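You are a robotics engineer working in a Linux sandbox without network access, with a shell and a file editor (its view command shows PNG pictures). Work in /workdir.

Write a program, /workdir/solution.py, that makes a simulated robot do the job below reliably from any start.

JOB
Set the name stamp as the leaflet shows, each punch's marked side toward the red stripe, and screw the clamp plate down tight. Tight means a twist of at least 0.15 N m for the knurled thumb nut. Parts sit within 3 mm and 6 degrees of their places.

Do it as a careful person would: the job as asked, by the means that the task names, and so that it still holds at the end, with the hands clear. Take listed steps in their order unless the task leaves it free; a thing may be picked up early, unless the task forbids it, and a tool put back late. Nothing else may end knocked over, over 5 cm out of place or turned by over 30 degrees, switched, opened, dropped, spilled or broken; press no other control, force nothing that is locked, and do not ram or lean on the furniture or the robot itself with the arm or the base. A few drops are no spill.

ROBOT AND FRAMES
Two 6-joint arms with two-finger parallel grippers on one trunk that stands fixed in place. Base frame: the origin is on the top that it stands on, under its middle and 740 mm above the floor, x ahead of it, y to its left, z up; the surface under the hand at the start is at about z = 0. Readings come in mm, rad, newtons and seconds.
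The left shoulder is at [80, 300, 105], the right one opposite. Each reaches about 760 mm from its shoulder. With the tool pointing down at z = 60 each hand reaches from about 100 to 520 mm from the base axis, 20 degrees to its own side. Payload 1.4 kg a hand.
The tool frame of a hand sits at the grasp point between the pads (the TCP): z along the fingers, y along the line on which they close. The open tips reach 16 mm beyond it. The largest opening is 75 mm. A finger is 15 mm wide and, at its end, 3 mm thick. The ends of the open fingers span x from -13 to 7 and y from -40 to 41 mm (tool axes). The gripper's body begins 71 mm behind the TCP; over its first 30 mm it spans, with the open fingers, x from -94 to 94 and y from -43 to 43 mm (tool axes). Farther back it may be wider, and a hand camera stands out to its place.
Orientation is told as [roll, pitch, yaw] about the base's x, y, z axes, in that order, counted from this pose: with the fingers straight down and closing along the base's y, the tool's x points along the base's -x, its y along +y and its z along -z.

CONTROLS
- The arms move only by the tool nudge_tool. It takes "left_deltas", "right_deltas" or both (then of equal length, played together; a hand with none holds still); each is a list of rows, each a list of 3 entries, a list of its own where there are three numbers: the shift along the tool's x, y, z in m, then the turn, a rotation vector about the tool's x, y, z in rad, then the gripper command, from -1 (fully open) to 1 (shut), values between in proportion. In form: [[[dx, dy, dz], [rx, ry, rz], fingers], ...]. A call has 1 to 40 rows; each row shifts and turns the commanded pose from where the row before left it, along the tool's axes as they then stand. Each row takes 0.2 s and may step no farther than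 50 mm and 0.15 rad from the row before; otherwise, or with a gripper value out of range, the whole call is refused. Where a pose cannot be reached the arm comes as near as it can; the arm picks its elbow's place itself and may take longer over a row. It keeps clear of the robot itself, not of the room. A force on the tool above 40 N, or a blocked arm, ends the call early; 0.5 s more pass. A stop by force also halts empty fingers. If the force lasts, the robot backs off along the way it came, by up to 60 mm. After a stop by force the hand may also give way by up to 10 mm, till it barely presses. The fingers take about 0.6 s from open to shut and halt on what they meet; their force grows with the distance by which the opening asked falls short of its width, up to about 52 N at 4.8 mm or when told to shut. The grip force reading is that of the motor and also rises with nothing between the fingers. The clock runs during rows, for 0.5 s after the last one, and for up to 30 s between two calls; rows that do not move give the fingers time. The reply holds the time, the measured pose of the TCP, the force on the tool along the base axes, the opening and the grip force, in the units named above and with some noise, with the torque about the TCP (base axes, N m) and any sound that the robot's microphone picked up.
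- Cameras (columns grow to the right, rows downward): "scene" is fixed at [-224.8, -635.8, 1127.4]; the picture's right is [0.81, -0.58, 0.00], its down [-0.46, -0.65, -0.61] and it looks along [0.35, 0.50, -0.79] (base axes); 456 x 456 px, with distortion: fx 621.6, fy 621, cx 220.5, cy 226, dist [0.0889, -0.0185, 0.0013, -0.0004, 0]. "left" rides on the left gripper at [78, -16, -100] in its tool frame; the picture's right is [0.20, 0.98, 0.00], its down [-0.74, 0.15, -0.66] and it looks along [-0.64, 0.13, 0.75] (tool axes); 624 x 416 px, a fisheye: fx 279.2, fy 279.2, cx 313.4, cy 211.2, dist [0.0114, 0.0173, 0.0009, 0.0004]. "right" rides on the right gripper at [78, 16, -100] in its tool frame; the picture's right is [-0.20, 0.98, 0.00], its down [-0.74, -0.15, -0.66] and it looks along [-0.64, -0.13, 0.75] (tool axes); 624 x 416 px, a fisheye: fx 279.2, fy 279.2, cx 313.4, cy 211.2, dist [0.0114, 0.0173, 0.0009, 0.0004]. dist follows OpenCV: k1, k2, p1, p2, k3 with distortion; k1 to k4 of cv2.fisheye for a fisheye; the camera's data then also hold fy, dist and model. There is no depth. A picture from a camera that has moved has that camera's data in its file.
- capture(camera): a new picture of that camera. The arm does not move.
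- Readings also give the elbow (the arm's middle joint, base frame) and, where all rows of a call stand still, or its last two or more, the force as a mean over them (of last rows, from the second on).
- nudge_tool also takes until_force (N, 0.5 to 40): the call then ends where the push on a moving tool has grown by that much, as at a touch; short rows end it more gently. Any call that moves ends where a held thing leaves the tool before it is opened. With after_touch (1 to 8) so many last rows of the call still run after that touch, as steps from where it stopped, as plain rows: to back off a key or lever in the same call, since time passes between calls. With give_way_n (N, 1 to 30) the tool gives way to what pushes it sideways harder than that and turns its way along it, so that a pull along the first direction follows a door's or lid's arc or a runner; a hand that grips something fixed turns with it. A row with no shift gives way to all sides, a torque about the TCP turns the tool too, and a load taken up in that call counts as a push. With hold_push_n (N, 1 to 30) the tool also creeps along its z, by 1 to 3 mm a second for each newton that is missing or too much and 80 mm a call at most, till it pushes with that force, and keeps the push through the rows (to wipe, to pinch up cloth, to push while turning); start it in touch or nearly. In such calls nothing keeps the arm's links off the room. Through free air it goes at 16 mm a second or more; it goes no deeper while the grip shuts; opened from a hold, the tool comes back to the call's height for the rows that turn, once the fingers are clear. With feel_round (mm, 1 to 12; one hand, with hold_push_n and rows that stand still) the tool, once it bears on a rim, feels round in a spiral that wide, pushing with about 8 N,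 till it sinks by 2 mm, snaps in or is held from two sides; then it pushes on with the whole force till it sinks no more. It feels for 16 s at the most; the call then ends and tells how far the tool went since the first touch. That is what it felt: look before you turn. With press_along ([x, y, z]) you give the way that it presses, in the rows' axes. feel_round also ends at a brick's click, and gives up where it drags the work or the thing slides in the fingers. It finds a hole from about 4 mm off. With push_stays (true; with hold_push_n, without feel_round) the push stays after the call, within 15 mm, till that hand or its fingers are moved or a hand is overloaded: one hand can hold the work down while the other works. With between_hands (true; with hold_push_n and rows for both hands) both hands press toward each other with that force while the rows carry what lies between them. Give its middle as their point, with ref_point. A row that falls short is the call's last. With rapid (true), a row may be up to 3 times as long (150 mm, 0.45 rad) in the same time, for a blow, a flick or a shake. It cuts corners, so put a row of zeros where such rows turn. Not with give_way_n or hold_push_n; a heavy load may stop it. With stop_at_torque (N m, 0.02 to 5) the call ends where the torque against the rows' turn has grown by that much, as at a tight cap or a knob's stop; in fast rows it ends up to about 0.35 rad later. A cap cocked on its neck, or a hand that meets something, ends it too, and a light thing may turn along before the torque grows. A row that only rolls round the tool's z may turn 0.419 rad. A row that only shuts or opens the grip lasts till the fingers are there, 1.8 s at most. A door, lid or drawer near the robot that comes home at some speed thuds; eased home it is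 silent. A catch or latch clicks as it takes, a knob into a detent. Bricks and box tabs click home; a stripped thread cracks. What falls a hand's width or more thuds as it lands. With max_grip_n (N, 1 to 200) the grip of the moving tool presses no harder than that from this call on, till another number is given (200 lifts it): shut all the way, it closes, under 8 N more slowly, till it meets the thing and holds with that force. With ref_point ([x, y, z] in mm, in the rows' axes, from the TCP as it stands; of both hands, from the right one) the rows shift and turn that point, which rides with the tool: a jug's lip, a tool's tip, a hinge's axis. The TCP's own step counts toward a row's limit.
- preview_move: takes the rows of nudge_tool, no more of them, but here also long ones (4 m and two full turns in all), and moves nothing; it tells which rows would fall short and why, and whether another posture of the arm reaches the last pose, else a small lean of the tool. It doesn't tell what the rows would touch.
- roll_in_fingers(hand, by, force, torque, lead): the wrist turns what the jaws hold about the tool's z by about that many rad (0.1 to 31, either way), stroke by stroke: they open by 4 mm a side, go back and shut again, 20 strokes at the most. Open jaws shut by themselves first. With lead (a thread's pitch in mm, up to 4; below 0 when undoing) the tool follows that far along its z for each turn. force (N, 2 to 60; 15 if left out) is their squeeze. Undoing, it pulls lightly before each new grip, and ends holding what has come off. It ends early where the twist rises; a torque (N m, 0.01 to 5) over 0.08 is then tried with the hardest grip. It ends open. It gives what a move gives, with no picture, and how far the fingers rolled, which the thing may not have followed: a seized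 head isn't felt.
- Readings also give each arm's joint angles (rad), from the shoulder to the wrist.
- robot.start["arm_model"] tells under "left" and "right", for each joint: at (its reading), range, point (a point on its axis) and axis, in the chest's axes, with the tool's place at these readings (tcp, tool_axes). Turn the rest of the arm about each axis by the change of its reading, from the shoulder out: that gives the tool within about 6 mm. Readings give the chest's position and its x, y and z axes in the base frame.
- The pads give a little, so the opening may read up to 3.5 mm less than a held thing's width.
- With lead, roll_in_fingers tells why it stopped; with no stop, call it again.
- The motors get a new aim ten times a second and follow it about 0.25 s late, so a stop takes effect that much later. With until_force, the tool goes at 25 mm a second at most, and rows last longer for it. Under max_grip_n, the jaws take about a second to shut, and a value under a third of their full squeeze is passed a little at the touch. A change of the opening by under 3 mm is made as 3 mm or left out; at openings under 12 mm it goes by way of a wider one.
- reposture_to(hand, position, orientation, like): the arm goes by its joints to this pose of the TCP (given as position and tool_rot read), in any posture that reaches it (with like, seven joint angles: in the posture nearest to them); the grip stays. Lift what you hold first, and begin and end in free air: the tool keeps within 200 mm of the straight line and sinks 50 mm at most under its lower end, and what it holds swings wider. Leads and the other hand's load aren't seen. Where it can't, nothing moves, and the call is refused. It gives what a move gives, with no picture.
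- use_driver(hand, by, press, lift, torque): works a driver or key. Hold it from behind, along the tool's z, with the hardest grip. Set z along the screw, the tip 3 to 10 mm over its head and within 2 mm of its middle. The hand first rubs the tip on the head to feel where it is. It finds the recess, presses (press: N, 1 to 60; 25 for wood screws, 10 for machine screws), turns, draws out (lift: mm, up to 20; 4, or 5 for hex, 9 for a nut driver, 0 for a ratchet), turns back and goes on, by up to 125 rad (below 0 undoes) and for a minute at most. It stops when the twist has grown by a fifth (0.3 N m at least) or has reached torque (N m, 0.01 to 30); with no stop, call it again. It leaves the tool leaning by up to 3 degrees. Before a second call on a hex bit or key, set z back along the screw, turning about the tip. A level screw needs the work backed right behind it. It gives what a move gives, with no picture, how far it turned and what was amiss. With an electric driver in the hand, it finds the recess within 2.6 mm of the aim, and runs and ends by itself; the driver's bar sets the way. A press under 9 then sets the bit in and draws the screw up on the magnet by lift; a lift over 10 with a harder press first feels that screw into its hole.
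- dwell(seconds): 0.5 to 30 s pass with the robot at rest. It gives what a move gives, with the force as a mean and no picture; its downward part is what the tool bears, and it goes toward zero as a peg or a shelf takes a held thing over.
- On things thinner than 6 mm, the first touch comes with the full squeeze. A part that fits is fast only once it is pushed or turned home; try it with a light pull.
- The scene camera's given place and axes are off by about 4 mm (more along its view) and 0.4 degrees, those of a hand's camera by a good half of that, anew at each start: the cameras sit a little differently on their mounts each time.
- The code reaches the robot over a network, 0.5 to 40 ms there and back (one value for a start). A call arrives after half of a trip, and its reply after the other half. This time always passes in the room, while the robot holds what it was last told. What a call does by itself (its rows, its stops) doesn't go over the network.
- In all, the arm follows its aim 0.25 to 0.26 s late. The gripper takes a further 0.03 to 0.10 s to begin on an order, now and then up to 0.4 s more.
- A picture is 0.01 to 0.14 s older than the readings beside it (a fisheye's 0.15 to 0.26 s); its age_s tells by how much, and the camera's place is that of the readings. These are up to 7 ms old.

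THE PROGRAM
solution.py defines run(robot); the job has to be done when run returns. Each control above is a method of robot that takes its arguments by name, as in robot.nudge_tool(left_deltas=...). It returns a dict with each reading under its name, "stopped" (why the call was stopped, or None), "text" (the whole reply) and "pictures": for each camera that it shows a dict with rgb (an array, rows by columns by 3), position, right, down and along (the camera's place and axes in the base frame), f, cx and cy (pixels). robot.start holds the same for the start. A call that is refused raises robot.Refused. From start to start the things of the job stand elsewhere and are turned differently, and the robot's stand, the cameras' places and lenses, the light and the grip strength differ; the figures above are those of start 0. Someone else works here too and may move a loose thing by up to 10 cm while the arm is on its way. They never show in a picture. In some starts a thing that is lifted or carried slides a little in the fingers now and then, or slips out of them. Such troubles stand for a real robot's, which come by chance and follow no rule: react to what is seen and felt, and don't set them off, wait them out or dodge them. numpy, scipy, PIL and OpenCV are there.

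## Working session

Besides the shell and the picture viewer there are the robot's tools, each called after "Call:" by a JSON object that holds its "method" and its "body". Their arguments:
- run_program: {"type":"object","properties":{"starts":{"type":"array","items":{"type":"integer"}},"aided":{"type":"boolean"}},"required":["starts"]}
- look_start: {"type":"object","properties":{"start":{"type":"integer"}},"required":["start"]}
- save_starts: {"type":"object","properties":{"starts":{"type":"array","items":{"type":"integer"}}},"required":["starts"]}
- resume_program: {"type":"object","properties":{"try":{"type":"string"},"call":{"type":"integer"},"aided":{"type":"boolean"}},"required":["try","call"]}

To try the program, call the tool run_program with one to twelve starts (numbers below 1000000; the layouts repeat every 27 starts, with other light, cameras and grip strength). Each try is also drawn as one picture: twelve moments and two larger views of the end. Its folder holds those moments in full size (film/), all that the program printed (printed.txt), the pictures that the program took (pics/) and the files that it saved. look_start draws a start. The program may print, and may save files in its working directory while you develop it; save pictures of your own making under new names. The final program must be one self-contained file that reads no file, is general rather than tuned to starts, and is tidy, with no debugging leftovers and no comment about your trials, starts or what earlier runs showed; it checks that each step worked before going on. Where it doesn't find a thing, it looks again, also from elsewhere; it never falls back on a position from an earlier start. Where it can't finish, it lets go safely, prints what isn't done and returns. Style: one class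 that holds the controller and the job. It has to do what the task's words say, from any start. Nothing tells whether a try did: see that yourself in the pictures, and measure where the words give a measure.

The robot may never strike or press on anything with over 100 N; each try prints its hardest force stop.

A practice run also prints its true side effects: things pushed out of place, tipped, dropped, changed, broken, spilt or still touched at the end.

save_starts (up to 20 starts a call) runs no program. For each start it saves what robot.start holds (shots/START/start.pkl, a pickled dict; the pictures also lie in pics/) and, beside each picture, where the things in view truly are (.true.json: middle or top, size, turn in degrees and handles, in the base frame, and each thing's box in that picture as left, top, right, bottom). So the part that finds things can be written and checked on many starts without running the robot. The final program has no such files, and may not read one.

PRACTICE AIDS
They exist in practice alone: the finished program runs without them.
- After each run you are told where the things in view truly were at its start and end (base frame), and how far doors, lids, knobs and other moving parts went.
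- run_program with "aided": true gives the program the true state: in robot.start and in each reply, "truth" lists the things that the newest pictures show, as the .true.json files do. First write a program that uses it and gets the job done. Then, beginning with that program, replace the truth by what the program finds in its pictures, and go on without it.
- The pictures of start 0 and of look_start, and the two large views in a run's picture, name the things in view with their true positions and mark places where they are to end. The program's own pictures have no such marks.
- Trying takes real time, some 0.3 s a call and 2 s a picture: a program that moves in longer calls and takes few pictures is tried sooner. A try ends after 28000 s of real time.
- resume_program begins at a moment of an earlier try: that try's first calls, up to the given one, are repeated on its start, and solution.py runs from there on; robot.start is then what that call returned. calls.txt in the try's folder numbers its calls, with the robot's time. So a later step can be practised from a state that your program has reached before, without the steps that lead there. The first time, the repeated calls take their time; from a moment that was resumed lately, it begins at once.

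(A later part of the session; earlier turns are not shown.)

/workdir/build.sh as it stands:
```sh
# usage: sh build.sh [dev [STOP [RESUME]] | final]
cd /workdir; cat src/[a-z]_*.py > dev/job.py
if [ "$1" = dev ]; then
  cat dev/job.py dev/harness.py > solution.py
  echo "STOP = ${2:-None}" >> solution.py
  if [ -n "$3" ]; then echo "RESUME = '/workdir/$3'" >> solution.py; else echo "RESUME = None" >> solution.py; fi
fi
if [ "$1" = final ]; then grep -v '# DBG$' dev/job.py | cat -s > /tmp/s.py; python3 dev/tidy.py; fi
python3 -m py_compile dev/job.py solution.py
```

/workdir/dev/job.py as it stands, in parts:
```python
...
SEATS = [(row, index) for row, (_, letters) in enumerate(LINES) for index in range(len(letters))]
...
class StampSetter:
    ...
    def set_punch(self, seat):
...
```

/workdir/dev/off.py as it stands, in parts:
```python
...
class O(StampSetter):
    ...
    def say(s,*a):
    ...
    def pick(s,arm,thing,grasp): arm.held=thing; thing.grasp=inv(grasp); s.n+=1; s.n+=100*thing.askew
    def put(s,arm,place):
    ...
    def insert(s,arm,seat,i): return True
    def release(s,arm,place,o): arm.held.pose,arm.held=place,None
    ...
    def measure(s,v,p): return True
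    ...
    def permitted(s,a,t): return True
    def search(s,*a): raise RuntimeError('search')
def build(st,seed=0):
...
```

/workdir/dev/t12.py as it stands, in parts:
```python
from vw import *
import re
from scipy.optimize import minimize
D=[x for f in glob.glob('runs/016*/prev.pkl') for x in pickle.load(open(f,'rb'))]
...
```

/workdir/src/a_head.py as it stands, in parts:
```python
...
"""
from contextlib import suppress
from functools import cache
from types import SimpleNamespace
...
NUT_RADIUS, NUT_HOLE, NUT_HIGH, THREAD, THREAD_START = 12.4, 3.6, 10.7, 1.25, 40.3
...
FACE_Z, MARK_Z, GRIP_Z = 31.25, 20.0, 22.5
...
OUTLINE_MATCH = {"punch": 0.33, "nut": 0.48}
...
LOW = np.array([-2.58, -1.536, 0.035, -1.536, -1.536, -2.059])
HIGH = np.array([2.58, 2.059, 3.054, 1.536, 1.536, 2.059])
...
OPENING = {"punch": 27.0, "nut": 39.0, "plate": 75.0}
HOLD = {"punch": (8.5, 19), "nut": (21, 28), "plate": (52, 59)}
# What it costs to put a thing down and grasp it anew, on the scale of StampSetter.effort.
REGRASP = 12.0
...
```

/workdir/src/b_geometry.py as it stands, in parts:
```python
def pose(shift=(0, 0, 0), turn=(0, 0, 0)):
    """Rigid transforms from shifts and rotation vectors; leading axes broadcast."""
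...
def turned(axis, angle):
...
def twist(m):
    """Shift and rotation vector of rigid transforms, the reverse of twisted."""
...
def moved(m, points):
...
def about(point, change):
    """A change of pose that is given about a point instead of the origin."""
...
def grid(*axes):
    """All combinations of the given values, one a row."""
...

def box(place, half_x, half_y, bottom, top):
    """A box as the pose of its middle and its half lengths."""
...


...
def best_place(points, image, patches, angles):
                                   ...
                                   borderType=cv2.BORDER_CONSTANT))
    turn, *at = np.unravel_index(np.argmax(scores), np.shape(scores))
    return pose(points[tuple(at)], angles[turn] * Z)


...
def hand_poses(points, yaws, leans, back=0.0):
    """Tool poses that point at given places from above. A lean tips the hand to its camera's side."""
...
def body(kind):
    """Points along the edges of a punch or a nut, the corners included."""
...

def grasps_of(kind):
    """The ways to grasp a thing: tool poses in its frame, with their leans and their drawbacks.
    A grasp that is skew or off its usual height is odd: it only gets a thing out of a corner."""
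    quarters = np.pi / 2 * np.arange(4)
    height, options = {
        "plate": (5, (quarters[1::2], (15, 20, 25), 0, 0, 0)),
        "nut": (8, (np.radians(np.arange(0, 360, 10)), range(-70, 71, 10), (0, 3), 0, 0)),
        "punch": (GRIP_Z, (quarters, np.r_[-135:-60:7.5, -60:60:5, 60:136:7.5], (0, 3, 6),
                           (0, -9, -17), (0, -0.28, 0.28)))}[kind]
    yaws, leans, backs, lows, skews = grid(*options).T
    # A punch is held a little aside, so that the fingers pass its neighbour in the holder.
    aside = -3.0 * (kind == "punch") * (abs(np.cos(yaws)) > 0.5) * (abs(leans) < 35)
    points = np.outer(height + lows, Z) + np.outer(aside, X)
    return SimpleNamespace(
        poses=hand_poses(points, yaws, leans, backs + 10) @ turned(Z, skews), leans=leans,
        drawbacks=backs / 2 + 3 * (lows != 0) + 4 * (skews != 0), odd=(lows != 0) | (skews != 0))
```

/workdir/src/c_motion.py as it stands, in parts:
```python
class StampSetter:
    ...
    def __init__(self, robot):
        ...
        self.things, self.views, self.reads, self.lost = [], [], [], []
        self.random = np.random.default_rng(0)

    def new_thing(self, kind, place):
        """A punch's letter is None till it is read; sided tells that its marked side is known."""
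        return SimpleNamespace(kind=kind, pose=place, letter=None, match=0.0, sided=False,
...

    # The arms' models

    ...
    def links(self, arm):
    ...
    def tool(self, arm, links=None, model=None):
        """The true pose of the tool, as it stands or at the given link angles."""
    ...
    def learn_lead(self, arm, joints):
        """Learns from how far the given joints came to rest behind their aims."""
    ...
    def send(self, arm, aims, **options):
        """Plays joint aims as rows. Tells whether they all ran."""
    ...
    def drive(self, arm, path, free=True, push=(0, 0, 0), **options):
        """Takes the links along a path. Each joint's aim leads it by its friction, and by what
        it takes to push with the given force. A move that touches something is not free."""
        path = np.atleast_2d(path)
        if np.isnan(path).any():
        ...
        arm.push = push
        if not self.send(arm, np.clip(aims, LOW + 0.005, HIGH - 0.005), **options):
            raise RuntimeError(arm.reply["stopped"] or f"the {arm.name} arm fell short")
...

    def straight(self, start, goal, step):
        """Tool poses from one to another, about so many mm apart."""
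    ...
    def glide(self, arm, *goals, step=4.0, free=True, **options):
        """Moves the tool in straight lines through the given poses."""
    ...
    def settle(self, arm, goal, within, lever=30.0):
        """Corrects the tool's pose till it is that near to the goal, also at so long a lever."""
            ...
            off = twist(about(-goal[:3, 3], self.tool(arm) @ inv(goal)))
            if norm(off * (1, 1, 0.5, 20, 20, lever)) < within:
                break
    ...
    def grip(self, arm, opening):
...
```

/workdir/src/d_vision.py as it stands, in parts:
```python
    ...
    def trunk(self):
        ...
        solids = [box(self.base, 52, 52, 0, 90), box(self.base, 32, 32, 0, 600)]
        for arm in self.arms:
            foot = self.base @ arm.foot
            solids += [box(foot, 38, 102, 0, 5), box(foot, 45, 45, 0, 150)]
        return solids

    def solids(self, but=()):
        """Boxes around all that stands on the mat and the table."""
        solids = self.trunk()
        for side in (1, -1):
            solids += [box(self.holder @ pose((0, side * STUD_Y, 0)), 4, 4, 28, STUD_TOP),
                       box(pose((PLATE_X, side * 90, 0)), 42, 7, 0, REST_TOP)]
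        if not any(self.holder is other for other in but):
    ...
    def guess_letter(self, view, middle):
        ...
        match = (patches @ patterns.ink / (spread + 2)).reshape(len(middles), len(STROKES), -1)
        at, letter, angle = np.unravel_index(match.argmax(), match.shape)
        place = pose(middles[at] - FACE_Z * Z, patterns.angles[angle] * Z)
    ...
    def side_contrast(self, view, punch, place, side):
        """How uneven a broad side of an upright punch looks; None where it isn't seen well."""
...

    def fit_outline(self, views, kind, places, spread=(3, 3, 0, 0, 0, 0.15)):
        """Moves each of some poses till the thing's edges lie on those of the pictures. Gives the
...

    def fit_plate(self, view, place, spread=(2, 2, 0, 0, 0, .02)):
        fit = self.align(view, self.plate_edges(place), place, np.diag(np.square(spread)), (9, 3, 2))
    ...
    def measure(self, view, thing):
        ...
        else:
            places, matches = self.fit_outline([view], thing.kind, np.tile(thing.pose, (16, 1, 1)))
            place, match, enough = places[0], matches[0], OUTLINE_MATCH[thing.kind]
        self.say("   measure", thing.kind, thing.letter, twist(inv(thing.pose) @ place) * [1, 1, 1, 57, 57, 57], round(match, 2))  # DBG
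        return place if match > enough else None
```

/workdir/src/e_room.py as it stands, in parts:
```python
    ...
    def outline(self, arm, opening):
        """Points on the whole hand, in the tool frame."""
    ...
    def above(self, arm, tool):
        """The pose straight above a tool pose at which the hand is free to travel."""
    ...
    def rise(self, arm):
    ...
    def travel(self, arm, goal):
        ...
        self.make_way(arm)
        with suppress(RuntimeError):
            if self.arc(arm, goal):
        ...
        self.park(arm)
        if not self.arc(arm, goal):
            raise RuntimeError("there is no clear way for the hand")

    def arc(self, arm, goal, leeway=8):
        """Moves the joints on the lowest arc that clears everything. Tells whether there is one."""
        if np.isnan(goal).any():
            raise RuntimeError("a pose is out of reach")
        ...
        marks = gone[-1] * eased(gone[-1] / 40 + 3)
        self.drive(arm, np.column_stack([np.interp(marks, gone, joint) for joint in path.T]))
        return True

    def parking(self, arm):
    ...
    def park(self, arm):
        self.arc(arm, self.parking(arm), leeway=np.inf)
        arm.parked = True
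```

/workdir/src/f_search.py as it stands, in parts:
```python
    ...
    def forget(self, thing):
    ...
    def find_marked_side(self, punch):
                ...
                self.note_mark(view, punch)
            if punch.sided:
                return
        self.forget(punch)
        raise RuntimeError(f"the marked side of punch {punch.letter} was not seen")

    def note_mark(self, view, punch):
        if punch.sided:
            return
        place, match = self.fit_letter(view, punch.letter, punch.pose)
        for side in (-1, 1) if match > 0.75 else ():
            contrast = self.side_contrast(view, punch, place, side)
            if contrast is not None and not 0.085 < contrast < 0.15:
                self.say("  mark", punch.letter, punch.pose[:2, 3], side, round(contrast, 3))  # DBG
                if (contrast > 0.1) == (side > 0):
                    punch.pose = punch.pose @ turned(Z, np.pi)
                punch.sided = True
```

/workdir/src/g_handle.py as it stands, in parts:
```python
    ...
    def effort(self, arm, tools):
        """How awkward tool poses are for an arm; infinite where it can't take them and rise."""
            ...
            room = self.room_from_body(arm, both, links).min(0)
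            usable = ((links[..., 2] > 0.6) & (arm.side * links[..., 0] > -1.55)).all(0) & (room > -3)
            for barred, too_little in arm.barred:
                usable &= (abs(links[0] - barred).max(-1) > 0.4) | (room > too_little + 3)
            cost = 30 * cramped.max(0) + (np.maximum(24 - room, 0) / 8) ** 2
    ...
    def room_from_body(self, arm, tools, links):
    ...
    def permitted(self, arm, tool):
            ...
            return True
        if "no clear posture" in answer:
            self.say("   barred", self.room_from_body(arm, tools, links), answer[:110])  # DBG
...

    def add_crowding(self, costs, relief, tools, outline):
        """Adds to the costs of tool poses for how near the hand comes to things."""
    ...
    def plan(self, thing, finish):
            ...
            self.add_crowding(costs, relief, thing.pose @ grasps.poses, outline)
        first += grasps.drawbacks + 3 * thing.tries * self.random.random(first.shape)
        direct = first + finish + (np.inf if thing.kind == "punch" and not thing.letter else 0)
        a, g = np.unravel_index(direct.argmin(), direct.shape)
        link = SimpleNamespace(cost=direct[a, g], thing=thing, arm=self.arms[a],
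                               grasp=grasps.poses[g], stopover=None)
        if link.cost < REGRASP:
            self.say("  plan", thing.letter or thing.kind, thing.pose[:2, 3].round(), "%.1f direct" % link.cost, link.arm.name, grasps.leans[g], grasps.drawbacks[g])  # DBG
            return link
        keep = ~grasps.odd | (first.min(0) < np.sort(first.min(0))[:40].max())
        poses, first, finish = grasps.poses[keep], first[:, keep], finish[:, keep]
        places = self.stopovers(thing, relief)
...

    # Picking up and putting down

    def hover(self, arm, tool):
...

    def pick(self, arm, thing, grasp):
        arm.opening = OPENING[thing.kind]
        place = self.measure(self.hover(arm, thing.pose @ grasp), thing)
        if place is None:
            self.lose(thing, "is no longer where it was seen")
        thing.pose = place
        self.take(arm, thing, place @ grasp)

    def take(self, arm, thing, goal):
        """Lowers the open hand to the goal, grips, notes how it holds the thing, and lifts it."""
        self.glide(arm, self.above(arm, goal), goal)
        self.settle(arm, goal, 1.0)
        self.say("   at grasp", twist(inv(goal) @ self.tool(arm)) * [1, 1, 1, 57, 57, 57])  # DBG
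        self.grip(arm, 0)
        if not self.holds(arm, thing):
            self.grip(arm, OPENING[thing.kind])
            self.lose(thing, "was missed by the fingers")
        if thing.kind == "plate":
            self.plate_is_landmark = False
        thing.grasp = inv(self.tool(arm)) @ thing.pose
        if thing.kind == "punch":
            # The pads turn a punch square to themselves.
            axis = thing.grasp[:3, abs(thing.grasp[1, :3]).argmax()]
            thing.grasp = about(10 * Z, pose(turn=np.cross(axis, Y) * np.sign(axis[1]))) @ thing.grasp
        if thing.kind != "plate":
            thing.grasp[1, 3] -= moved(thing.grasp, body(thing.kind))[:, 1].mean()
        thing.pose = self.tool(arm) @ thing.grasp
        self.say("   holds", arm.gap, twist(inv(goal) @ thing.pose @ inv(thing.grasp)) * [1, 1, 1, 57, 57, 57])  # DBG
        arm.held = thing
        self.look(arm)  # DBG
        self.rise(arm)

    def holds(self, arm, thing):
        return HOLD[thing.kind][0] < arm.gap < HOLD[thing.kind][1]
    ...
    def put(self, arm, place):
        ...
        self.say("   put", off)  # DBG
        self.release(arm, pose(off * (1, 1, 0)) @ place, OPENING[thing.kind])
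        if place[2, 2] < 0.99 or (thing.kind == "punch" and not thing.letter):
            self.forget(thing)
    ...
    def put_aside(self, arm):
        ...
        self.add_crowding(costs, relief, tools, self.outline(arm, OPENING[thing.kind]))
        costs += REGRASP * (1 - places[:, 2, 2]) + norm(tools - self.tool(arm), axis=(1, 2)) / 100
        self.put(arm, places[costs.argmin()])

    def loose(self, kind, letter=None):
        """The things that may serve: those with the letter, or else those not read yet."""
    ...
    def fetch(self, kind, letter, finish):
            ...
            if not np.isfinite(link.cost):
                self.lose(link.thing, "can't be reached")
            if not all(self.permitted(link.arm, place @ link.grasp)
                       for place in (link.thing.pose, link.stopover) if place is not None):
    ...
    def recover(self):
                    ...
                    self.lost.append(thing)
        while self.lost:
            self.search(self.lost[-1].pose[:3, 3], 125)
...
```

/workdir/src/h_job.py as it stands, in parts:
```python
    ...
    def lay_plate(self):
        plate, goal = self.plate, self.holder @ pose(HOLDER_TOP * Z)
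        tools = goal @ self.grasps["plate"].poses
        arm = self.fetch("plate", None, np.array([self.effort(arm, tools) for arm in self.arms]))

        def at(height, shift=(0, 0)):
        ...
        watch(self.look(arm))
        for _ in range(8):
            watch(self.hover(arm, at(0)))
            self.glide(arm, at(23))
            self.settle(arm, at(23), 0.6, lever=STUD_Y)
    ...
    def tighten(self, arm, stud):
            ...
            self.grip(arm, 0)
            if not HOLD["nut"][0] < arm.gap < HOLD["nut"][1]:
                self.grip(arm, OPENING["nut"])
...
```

```bash
cd /workdir && cp -r src src_019 && cat > /tmp/e1.py <<'EOF'
import sys; sys.path.insert(0,'dev'); from ed import *
sub('a_head.py','from contextlib import suppress\n','import re\n')
sub('a_head.py','''HOLD = {"punch": (8.5, 19), "nut": (21, 28), "plate": (52, 59)}''','''HOLD = {"punch": (8.5, 36), "nut": (8.5, 29), "plate": (52, 59)}
WIDE = 46.0''')
cut('b_geometry.py','def grasps_of(kind):','','''def grasps_of(kind):
    """The ways to grasp a thing: tool poses in its frame, with their leans and their drawbacks."""
    quarters = np.pi / 2 * np.arange(4)
    height, options = {
        "plate": (5, (quarters[1::2], range(-30, 31, 5), (0, 2), 0)),
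        "nut": (8, (np.radians(range(0, 360, 15)), range(-70, 71, 10), (0, 3), 0)),
        "punch": (GRIP_Z, (quarters, np.r_[-135:-60:7.5, -60:60:5, 60:136:7.5], (0, 3, 6),
                           (0, -9, -17)))}[kind]
    yaws, leans, backs, lows = grid(*options).T
    # A punch is held a little aside, so that the fingers pass its neighbour in the holder.
    aside = -3.0 * (kind == "punch") * (abs(np.cos(yaws)) > 0.5) * (abs(leans) < 35)
    points = np.outer(height + lows, Z) + np.outer(aside, X)
    return SimpleNamespace(poses=hand_poses(points, yaws, leans, backs + 10), leans=leans,
                           drawbacks=backs / 2 + 3 * (lows != 0), low=lows != 0)
''')
sub('c_motion.py','''        self.random = np.random.default_rng(0)
''','''        self.random = np.random.default_rng(0)
        self.troubles = 0
''')
cut('c_motion.py','''        """A punch's letter is None''','''    # The arms' models''','''        """A punch's letter is None till it is read, and sided tells that its marked side is known.
        A thing that is grasped askew turns in the fingers by an unknown angle."""
        return SimpleNamespace(kind=kind, pose=place, letter=None, match=0.0, sided=False,
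                               seat=None, grasp=None, askew=False)

''')
sub('c_motion.py','''        it takes to push with the given force. A move that touches something is not free."""''',
'''        it takes to push with the given force. A move that touches something is not free.
        Tells whether the arm got to the end."""''')
cut('c_motion.py','''        if not self.send(arm, np.clip(aims''','''    def straight(''','''        arrived = self.send(arm, np.clip(aims, LOW + 0.005, HIGH - 0.005), **options)
        if arm.held:
            arm.held.pose = self.tool(arm) @ arm.held.grasp
        if arm.reply["stopped"]:
            raise RuntimeError(arm.reply["stopped"])
        if free and arrived:
            self.learn_lead(arm, driven)
        return arrived

''')
sub('c_motion.py','''            if norm(off * (1, 1, 0.5, 20, 20, lever)) < within:''','''            if norm(off * (1, 1, 0.5, 20, 20, lever)) < within or arm.astray:''')

cut('e_room.py','''        with suppress(RuntimeError):''','''    def arc(''','''        if not self.arc(arm, goal):
            self.park(arm)
            if not self.arc(arm, goal):
                raise RuntimeError("there is no clear way for the hand")

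''')
sub('e_room.py','''        """Moves the joints on the lowest arc that clears everything. Tells whether there is one."""''',
'''        """Moves the joints on the lowest arc that clears everything. Tells whether that worked."""''')
sub('e_room.py','''        self.drive(arm, np.column_stack([np.interp(marks, gone, joint) for joint in path.T]))
        return True
''','''        return self.drive(arm, np.column_stack([np.interp(marks, gone, joint) for joint in path.T]))
''')
sub('e_room.py','''        self.arc(arm, self.parking(arm), leeway=np.inf)
        arm.parked = True''','''        arm.parked = any(self.arc(arm, self.parking(arm), leeway=np.inf) for _ in range(3))
        if not arm.parked:
            raise RuntimeError(f"the {arm.name} arm does not get out of the way")''')

sub('f_search.py','''            if punch.sided:
                return
        self.forget(punch)
        raise RuntimeError(f"the marked side of punch {punch.letter} was not seen")
''','''            if punch.sided:
                return
''')
cut('f_search.py','''    def note_mark(self''','','''    def note_mark(self, view, punch):
        for side in (-1, 1):
            if punch.sided or self.side_contrast(view, punch, punch.pose, side) is None:
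                continue
            place, match = self.refit(view, punch, (2, 2, 0, 0, 0, 0.03))
            contrast = self.side_contrast(view, punch, place, side)
            self.say("  mark", punch.letter, punch.pose[:2, 3], side, contrast, "%.2f" % match)  # DBG
            if match > OUTLINE_MATCH["punch"] and contrast is not None and abs(contrast - 0.12) > 0.03:
                if (contrast > 0.12) == (side > 0):
                    punch.pose = punch.pose @ turned(Z, np.pi)
                punch.sided = True
''')
sub('d_vision.py','''    def fit_outline(self, views, kind, places, spread=(3, 3, 0, 0, 0, 0.15)):''','''    def fit_outline(self, views, kind, places, spread):''')
sub('d_vision.py','''    def fit_plate(self''','''    def refit(self, view, thing, spread):
        places, matches = self.fit_outline([view], thing.kind, np.tile(thing.pose, (16, 1, 1)), spread)
        return places[0], matches[0]

    def fit_plate(self''')
sub('d_vision.py','''            places, matches = self.fit_outline([view], thing.kind, np.tile(thing.pose, (16, 1, 1)))
            place, match, enough = places[0], matches[0], OUTLINE_MATCH[thing.kind]
''','''            place, match = self.refit(view, thing, (3, 3, 0, 0, 0, 0.15))
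            enough = OUTLINE_MATCH[thing.kind]
''')

sub('g_handle.py','''            usable = ((links[..., 2] > 0.6) & (arm.side * links[..., 0] > -1.55)).all(0) & (room > -3)
''','''            usable = ((links[..., 2] > 0.6) & (arm.side * links[..., 0] > -1.55)).all(0)
            usable &= room > -3 - 2 * self.troubles
''')
sub('g_handle.py','(room > too_little + 3)','(room > too_little + 1.5)')
cut('g_handle.py','''        if "no clear posture" in answer:''','''    def add_crowding(''','''        short = re.search(r"short by ([\\d.]+) mm and ([\\d.]+) rad; no clear posture", answer)
        if short and float(short[1]) + 100 * float(short[2]) > 3 + 4 * self.troubles:
            self.say("   barred", self.room_from_body(arm, tools, links), answer[:140])  # DBG
            arm.barred.append((links[1], self.room_from_body(arm, tools, links).min()))
            return False
        return True

''')
sub('g_handle.py','''3 * thing.tries * self.random''','''3 * self.troubles * self.random''')
sub('g_handle.py','''thing.kind == "punch" and not thing.letter else 0)''','''thing.kind == "punch" and not thing.sided else 0)''')
sub('g_handle.py','''        if link.cost < REGRASP:
''','''        if link.cost < REGRASP or np.isinf(first).all():
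''')
sub('g_handle.py','''keep = ~grasps.odd |''','''keep = ~grasps.low |''')
cut('g_handle.py','''    def pick(self''','''    def holds(''','''    def pick(self, arm, thing, grasp):
        """Looks at a thing from above, grips it, notes how it is held, and lifts it."""
        opening = arm.opening = WIDE if thing.askew else OPENING[thing.kind]
        place = self.measure(self.hover(arm, thing.pose @ grasp), thing)
        if place is None:
            self.lose(thing, "is no longer where it was seen")
        thing.pose, goal = place, place @ grasp
        self.glide(arm, self.above(arm, goal), goal)
        self.settle(arm, goal, 1.0)
        self.say("   at grasp", twist(inv(goal) @ self.tool(arm)) * [1, 1, 1, 57, 57, 57])  # DBG
        if norm((self.tool(arm) - goal)[:3, 3]) > 7:
            raise RuntimeError(f"the hand does not get down to the {thing.kind}")
        self.grip(arm, 0)
        if not self.holds(arm, thing):
            self.grip(arm, opening)
            self.lose(thing, "was missed by the fingers")
        thing.grasp = inv(self.tool(arm)) @ thing.pose
        if thing.kind == "punch" and not thing.askew:
            # The pads turn a punch square to themselves.
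            axis = thing.grasp[:3, abs(thing.grasp[1, :3]).argmax()]
            thing.grasp = about(10 * Z, pose(turn=np.cross(axis, Y) * np.sign(axis[1]))) @ thing.grasp
        if thing.kind == "plate":
            self.plate_is_landmark = False
        else:
            thing.grasp[1, 3] -= moved(thing.grasp, body(thing.kind))[:, 1].mean()
        thing.pose, arm.held = self.tool(arm) @ thing.grasp, thing
        self.say("   holds", arm.gap, twist(inv(goal) @ thing.pose @ inv(thing.grasp)) * [1, 1, 1, 57, 57, 57])  # DBG
        self.rise(arm)

''')
sub('g_handle.py','''        self.release(arm, pose(off * (1, 1, 0)) @ place, OPENING[thing.kind])
        if place[2, 2] < 0.99 or (thing.kind == "punch" and not thing.letter):''','''        self.release(arm, pose(off * (1, 1, 0)) @ place, WIDE if thing.askew else OPENING[thing.kind])
        if thing.askew or place[2, 2] < 0.99 or (thing.kind == "punch" and not thing.letter):''')
cut('g_handle.py','''        costs += REGRASP * (1 - places''','''    def loose(''','''        upward = thing.pose[2, :3] if thing.askew else Z
        costs += 40 * (1 - places[:, 2, :3] @ upward) + norm(tools - self.tool(arm), axis=(1, 2)) / 100
        self.put(arm, places[costs.argmin()])

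    def rescue(self, thing):
        """Gets a thing out of a corner in which no square grasp reaches it."""
        points, relief = moved(thing.pose, body(thing.kind)), self.relief(but=[thing])
        middle = np.maximum(points.mean(0), (-np.inf, -np.inf, points[:, 2].max() - 8))
        yaws, leans, backs = grid(np.radians(range(0, 360, 10)), range(-55, 56, 5), (0, 3, 6, 9)).T
        tools = hand_poses(middle, yaws, leans, backs + 10)
        skews = np.arccos(np.minimum(abs(tools[:, :3, 1] @ thing.pose[:3, :3]).max(1), 1))
        for _ in range(8):
            costs = np.array([self.effort(arm, tools) + backs / 2 + 10 * skews for arm in self.arms])
            for row, arm in zip(costs, self.arms):
                self.add_crowding(row, relief, tools, self.outline(arm, WIDE))
            costs += 3 * self.troubles * self.random.random(costs.shape)
            a, g = np.unravel_index(costs.argmin(), costs.shape)
            self.say("  rescue", thing.letter or thing.kind, middle, "%.1f" % costs[a, g], self.arms[a].name, yaws[g] * 57.3, leans[g], backs[g], skews[g] * 57.3)  # DBG
            if np.isfinite(costs[a, g]) and self.permitted(self.arms[a], tools[g]):
                thing.askew = True
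                self.pick(self.arms[a], thing, inv(thing.pose) @ tools[g])
                return self.put_aside(self.arms[a])
        self.lose(thing, "can't be reached")

''')
sub('g_handle.py','''                self.lose(link.thing, "can't be reached")
            if not all(''','''                self.rescue(link.thing)
                continue
            if not all(''')
cut('g_handle.py','''        for arm in self.arms:
            thing = arm.held
''','''        while self.lost:''','''        for arm in self.arms:
            arm.barred = []
            if arm.held:
                self.grip(arm, 0)
                if self.holds(arm, arm.held):
                    self.put_aside(arm)
                else:
                    self.forget(arm.held)
                    self.lost.append(arm.held)
                    arm.held = None
''')
sub('h_job.py','''        tools = goal @ self.grasps["plate"].poses
        arm = self.fetch("plate", None, np.array([self.effort(arm, tools) for arm in self.arms]))
''','''        grasps = self.grasps["plate"]
        unsuited = np.where((grasps.leans >= 15) & (grasps.drawbacks == 0), 0, np.inf)
        finish = [self.effort(arm, goal @ grasps.poses) + unsuited for arm in self.arms]
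        arm = self.fetch("plate", None, np.array(finish))
''')
sub('h_job.py','''            if not HOLD["nut"][0] < arm.gap < HOLD["nut"][1]:''','''            if abs(arm.gap - 2 * NUT_RADIUS) > 3.5:''')
sub('h_job.py','''        for _ in range(8):
            try:
                self.recover()''','''        for self.troubles in range(8):
            try:
                self.recover()''')
EOF
python3 /tmp/e1.py && sh build.sh dev && (timeout 560 python3 dev/off.py 14 & timeout 560 python3 dev/off.py 17; wait)
```

```text
17 [] [1, 2, 2, 1, 1, 1, 2, 1, 1, 1, 2, 1, 1, ('P', 1), 2, 2] 22 68s []
14 [] [1, 122, 1, 1, 1, 1, 1, 1, 2, 2, 1, 2, 2, ('P', 1), 1, 1] 141 330s []
```

```bash
cd /workdir && cat > /tmp/o.py <<'EOF'
import sys; sys.path.insert(0,'dev')
from off import *
j,L=build(14)
print([(t.true,t.pose[:3,3].round().tolist(),t.pose[:3,2].round(1).tolist()) for t in j.things if t.kind=='punch' and not t.letter])
j.set_punch(SEATS[0]); j.verbose=True
j.set_punch(SEATS[1])
EOF
timeout 560 python3 /tmp/o.py 2>&1 | cut -c1-150 | head -90
```

```text
[('I', [-181.0, -184.0, 7.0], [-0.9, 0.4, 0.0]), ('S', [-193.0, 121.0, 7.0], [-0.7, 0.7, 0.0]), ('A', [-178.0, 188.0, 10.0], [-1.0, 0.2, -0.2]), ('V',
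  plan punch [-181. -184.] inf direct left -135.0 0.0
  plan punch [-193.  121.] 40.2 left -90.0 3.0 -> [ 22. 179.] [0.17 0.98 0.  ]
  plan punch [-178.  188.] 56.9 left -112.5 6.0 -> [-32. 184.] [-0.34 -0.93 -0.16]
  plan punch [-181. -105.] 43.8 right -97.5 3.0 -> [ -28. -151.] [ 0.   -0.99 -0.16]
  plan punch [-181. -184.] inf direct left -135.0 0.0
  plan punch [ 22. 179.] 25.1 left 55.0 3.0 -> [-104. -172.] [0. 0. 1.]
  plan punch [-178.  188.] 56.9 left -112.5 6.0 -> [-32. 184.] [-0.34 -0.93 -0.16]
  plan punch [-181. -105.] 43.8 right -97.5 3.0 -> [ -24. -155.] [ 0.   -0.99 -0.16]
  plan punch [-181. -184.] inf direct left -135.0 0.0
  plan punch [-178.  188.] 56.9 left -112.5 6.0 -> [-28. 180.] [-0.34 -0.93 -0.16]
  plan punch [-181. -105.] 43.8 right -97.5 3.0 -> [ -28. -151.] [ 0.   -0.99 -0.16]
  plan punch [-181. -184.] inf direct left -135.0 0.0
  plan punch [-178.  188.] 56.9 left -112.5 6.0 -> [ -8. 257.] [ 0.   -0.99 -0.16]
  plan punch [ -28. -151.] 45.3 right -97.5 3.0 -> [ -32. -182.] [-0.63  0.76 -0.16]
  plan punch [-181. -184.] inf direct left -135.0 0.0
  plan punch [-178.  188.] 56.9 left -112.5 6.0 -> [ -4. 184.] [-0.34 -0.93 -0.16]
  plan punch [ -32. -182.] 43.8 right -97.5 3.0 -> [ -48. -159.] [ 0.   -0.99 -0.16]
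  plan punch [-181. -184.] inf direct left -135.0 0.0
  plan punch [-178.  188.] 56.9 left -112.5 6.0 -> [-24. 176.] [-0.34 -0.93 -0.16]
  plan punch [ -48. -159.] 45.1 right -97.5 3.0 -> [ -20. -174.] [-0.63  0.76 -0.16]
  plan punch [-181. -184.] inf direct left -135.0 0.0
  plan punch [-178.  188.] 56.9 left -112.5 6.0 -> [-12. 253.] [ 0.   -0.99 -0.16]
  plan punch [ -20. -174.] 43.8 right -97.5 3.0 -> [ -32. -155.] [ 0.   -0.99 -0.16]
  plan punch [-181. -184.] inf direct left -135.0 0.0
  plan punch [-178.  188.] 56.9 left -112.5 6.0 -> [-24. 180.] [-0.34 -0.93 -0.16]
  plan punch [ -32. -155.] 44.8 right -97.5 3.0 -> [ -20. -178.] [-0.63  0.76 -0.16]
  plan punch [-181. -184.] inf direct left -135.0 0.0
  plan punch [-178.  188.] 56.9 left -112.5 6.0 -> [-24. 176.] [-0.34 -0.93 -0.16]
  plan punch [ -20. -178.] 43.8 right -97.5 3.0 -> [ -28. -151.] [ 0.   -0.99 -0.16]
  plan punch [-181. -184.] inf direct left -135.0 0.0
  plan punch [-178.  188.] 56.9 left -112.5 6.0 -> [-12. 241.] [ 0.   -0.99 -0.16]
  plan punch [ -28. -151.] 45.3 right -97.5 3.0 -> [ -12. -184.] [-0.34  0.93 -0.16]
  plan punch [-181. -184.] inf direct left -135.0 0.0
  plan punch [-178.  188.] 56.9 left -112.5 6.0 -> [-16. 184.] [-0.34 -0.93 -0.16]
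  plan punch [ -12. -184.] 43.8 right -97.5 3.0 -> [ -24. -159.] [ 0.   -0.99 -0.16]
  plan punch [-181. -184.] inf direct left -135.0 0.0
  plan punch [-178.  188.] 56.9 left -112.5 6.0 -> [-24. 176.] [-0.34 -0.93 -0.16]
  plan punch [ -24. -159.] 44.8 right -97.5 3.0 -> [ -16. -178.] [-0.63  0.76 -0.16]
  plan punch [-181. -184.] inf direct left -135.0 0.0
  plan punch [-178.  188.] 56.9 left -112.5 6.0 -> [ -8. 261.] [ 0.   -0.99 -0.16]
  plan punch [ -16. -178.] 45.4 right -97.5 3.0 -> [ -19. -174.] [-0.97  0.17 -0.16]
  plan punch [-181. -184.] inf direct left -135.0 0.0
  plan punch [-178.  188.] 56.9 left -112.5 6.0 -> [-24. 176.] [-0.34 -0.93 -0.16]
  plan punch [ -19. -174.] 30.4 right -45.0 3.0 -> [ -28. -164.] [0. 0. 1.]
  plan punch [-181. -184.] inf direct left -135.0 0.0
  plan punch [-178.  188.] 56.9 left -112.5 6.0 -> [-24. 176.] [-0.34 -0.93 -0.16]
  plan punch [-181. -184.] inf direct left -135.0 0.0
  plan punch [-24. 176.] 45.1 left -97.5 3.0 -> [-72. 159.] [ 0.    0.99 -0.16]
  plan punch [-181. -184.] inf direct left -135.0 0.0
  plan punch [-72. 159.] 43.8 left -97.5 3.0 -> [ -7. 174.] [-0.97 -0.17 -0.16]
  plan punch [-181. -184.] inf direct left -135.0 0.0
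  plan punch [ -7. 174.] 30.3 right -45.0 3.0 -> [  76. -172.] [0. 0. 1.]
  plan punch [-181. -184.] inf direct left -135.0 0.0
  rescue punch [-193.  -179.     7.5] 12.2 right 70.00515629749255 -20.0 9.0 1.0000736613930155
  plan punch [  59. -228.] 41.5 right 90.0 3.0 -> [  26. -205.] [-0.17  0.98  0.  ]
  plan punch [  26. -205.] 32.3 left -45.0 3.0 -> [-96. 172.] [0. 0. 1.]
  plan I [-96. 172.] 4.2 direct right 20.0 0.0
```

```bash
cd /workdir && cat > /tmp/e2.py <<'EOF'
import sys; sys.path.insert(0,'dev'); from ed import *
sub('b_geometry.py','''def box(place,''','''def lowest(values):
    """The indices of the least of some values."""
    return np.unravel_index(np.argmin(values), np.shape(values))


def box(place,''')
sub('b_geometry.py','''np.unravel_index(np.argmax(scores), np.shape(scores))''','''lowest(-np.array(scores))''')
sub('d_vision.py','''np.unravel_index(match.argmax(), match.shape)''','''lowest(-match)''')
open('src/b_geometry.py','a').write('''

def best_route(first, costs, finish, drawbacks):
    """The cheapest way from a first grasp over stopovers to a last grasp; the costs are given by
    arm, stopover and grasp. Gives its cost, the first arm and grasp, and the stopovers."""
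    onward, route = finish, []
    for _ in range(4):
        pick = costs + (onward + drawbacks)[:, None]
        put = costs + pick.min((0, 2))[:, None] + REGRASP
        onward = np.minimum(finish, put.min(1))
    total = first + put.min(1)
    arm, grasp = lowest(total)
    while not route or (len(route) < 4 and onward[arm, grasp] < finish[arm, grasp]):
        route.append(put[arm, :, grasp].argmin())
        arm, grasp = lowest(pick[:, route[-1]])
    return total.min(), lowest(total), route
''')
sub('g_handle.py','''np.unravel_index(direct.argmin(), direct.shape)''','''lowest(direct)''')
sub('g_handle.py','''np.unravel_index(costs.argmin(), costs.shape)''','''lowest(costs)''')
cut('g_handle.py','''        poses, first, finish = grasps.poses[keep]''','''    # Picking up''','''        poses, places, checked = grasps.poses[keep], self.stopovers(thing, relief), set()
        costs = np.array([self.effort(arm, places[:, None] @ poses) for arm in self.arms])
        while True:
            cost, (a, g), route = best_route(first[:, keep], costs, finish[:, keep], grasps.drawbacks[keep])
            if cost >= link.cost:
                self.say("  plan", thing.letter or thing.kind, thing.pose[:2, 3].round(), "%.1f direct" % link.cost, link.arm.name, len(checked))  # DBG
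                return link
            if checked.issuperset(route):
                self.say("  plan", thing.letter or thing.kind, thing.pose[:2, 3].round(), "%.1f" % cost, self.arms[a].name, grasps.leans[keep][g], grasps.drawbacks[keep][g], "->", places[route[0]][:2, 3].round(), places[route[0]][:3, 2], len(route), len(checked))  # DBG
                return SimpleNamespace(cost=cost, thing=thing, arm=self.arms[a], grasp=poses[g],
                                       stopover=places[route[0]])
            for place in set(route) - checked:
                checked.add(place)
                for row, outline in zip(costs[:, place], outlines):
                    self.add_crowding(row, relief, places[place] @ poses, outline)

''')
EOF
python3 /tmp/e2.py && sh build.sh dev && time timeout 560 python3 /tmp/o.py 2>&1 | cut -c1-150 | head -60
```

```text
[('I', [-181.0, -184.0, 7.0], [-0.9, 0.4, 0.0]), ('S', [-193.0, 121.0, 7.0], [-0.7, 0.7, 0.0]), ('A', [-178.0, 188.0, 10.0], [-1.0, 0.2, -0.2]), ('V',
  plan punch [-181. -184.] inf direct left -135.0 0.0
  plan punch [-193.  121.] 40.2 left -90.0 3.0 -> [ 22. 179.] [0.17 0.98 0.  ] 2 75
  plan punch [-178.  188.] 58.6 left -112.5 6.0 -> [-93. 178.] [-0.86 -0.49 -0.16] 2 68
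  plan punch [-181. -105.] 45.3 right -97.5 3.0 -> [ -15. -166.] [-0.97  0.17 -0.16] 2 174
  plan punch [-181. -184.] inf direct left -135.0 0.0
  plan punch [ 22. 179.] 25.1 left 55.0 3.0 -> [-104. -172.] [0. 0. 1.] 1 12
  plan punch [-178.  188.] 58.6 left -112.5 6.0 -> [-93. 178.] [-0.86 -0.49 -0.16] 2 69
  plan punch [-181. -105.] 45.3 right -97.5 3.0 -> [ -75. -174.] [-0.97  0.17 -0.16] 2 184
  plan punch [-181. -184.] inf direct left -135.0 0.0
  plan punch [-178.  188.] 58.5 left -112.5 6.0 -> [-108.  184.] [-0.34 -0.93 -0.16] 2 84
  plan punch [-181. -105.] 45.3 right -97.5 3.0 -> [  -8. -240.] [-0.34 -0.93 -0.16] 2 186
  plan punch [-181. -184.] inf direct left -135.0 0.0
  plan punch [-178.  188.] 58.6 left -112.5 6.0 -> [-89. 178.] [-0.86 -0.49 -0.16] 2 85
  plan punch [  -8. -240.] 30.3 right -45.0 3.0 -> [ -40. -172.] [0. 0. 1.] 1 13
  plan punch [-181. -184.] inf direct left -135.0 0.0
  plan punch [-178.  188.] 58.5 left -112.5 6.0 -> [-108.  184.] [-0.34 -0.93 -0.16] 2 75
  plan punch [-181. -184.] inf direct left -135.0 0.0
  plan punch [-108.  184.] 30.3 right -45.0 3.0 -> [  72. -172.] [0. 0. 1.] 1 12
  plan punch [-181. -184.] inf direct left -135.0 0.0
  rescue punch [-193.  -179.     7.5] 12.2 right 70.00515629749255 -20.0 9.0 1.0000736613930155
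  plan punch [  55. -228.] 42.0 right 105.0 3.0 -> [-114.  161.] [0.5  0.87 0.  ] 2 84
  plan punch [-114.  161.] 26.0 left 55.0 3.0 -> [ -64. -224.] [0. 0. 1.] 1 17
  plan I [ -64. -224.] 3.9 direct right 15.0 0.0
real	1m46.542s
user	1m40.874s
sys	0m6.194s
```

```bash
cd /workdir && python3 - <<'EOF'
from tr import truth
for i in range(27):
    T=truth(i)
    print(i,[(t['name'],t['tilt']) for t in T if t.get('tilt') and 'leaflet' not in t['name']], end=' | ')
EOF
cp solution.py dev/sol_020.py
```

```text
0 [] | 1 [] | 2 [('letter punch', 100)] | 3 [('letter punch', 100)] | 4 [('letter punch', 100), ('letter punch', 90)] | 5 [] | 6 [('letter punch', 90), ('letter punch', 100), ('letter punch', 90)] | 7 [] | 8 [('letter punch', 90)] | 9 [('letter punch', 90)] | 10 [('letter punch', 90)] | 11 [('letter punch', 100)] | 12 [] | 13 [('letter punch', 90)] | 14 [('letter punch', 90), ('letter punch', 90), ('letter punch', 100), ('letter punch', 100)] | 15 [('letter punch', 90)] | 16 [] | 17 [('knurled thumb nut', 40)] | 18 [('knurled thumb nut', 42)] | 19 [('letter punch', 100)] | 20 [('letter punch', 90), ('letter punch', 90)] | 21 [] | 22 [('letter punch', 90)] | 23 [] | 24 [] | 25 [('letter punch', 90), ('letter punch', 100)] | 26 [('letter punch', 100)] | 
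```

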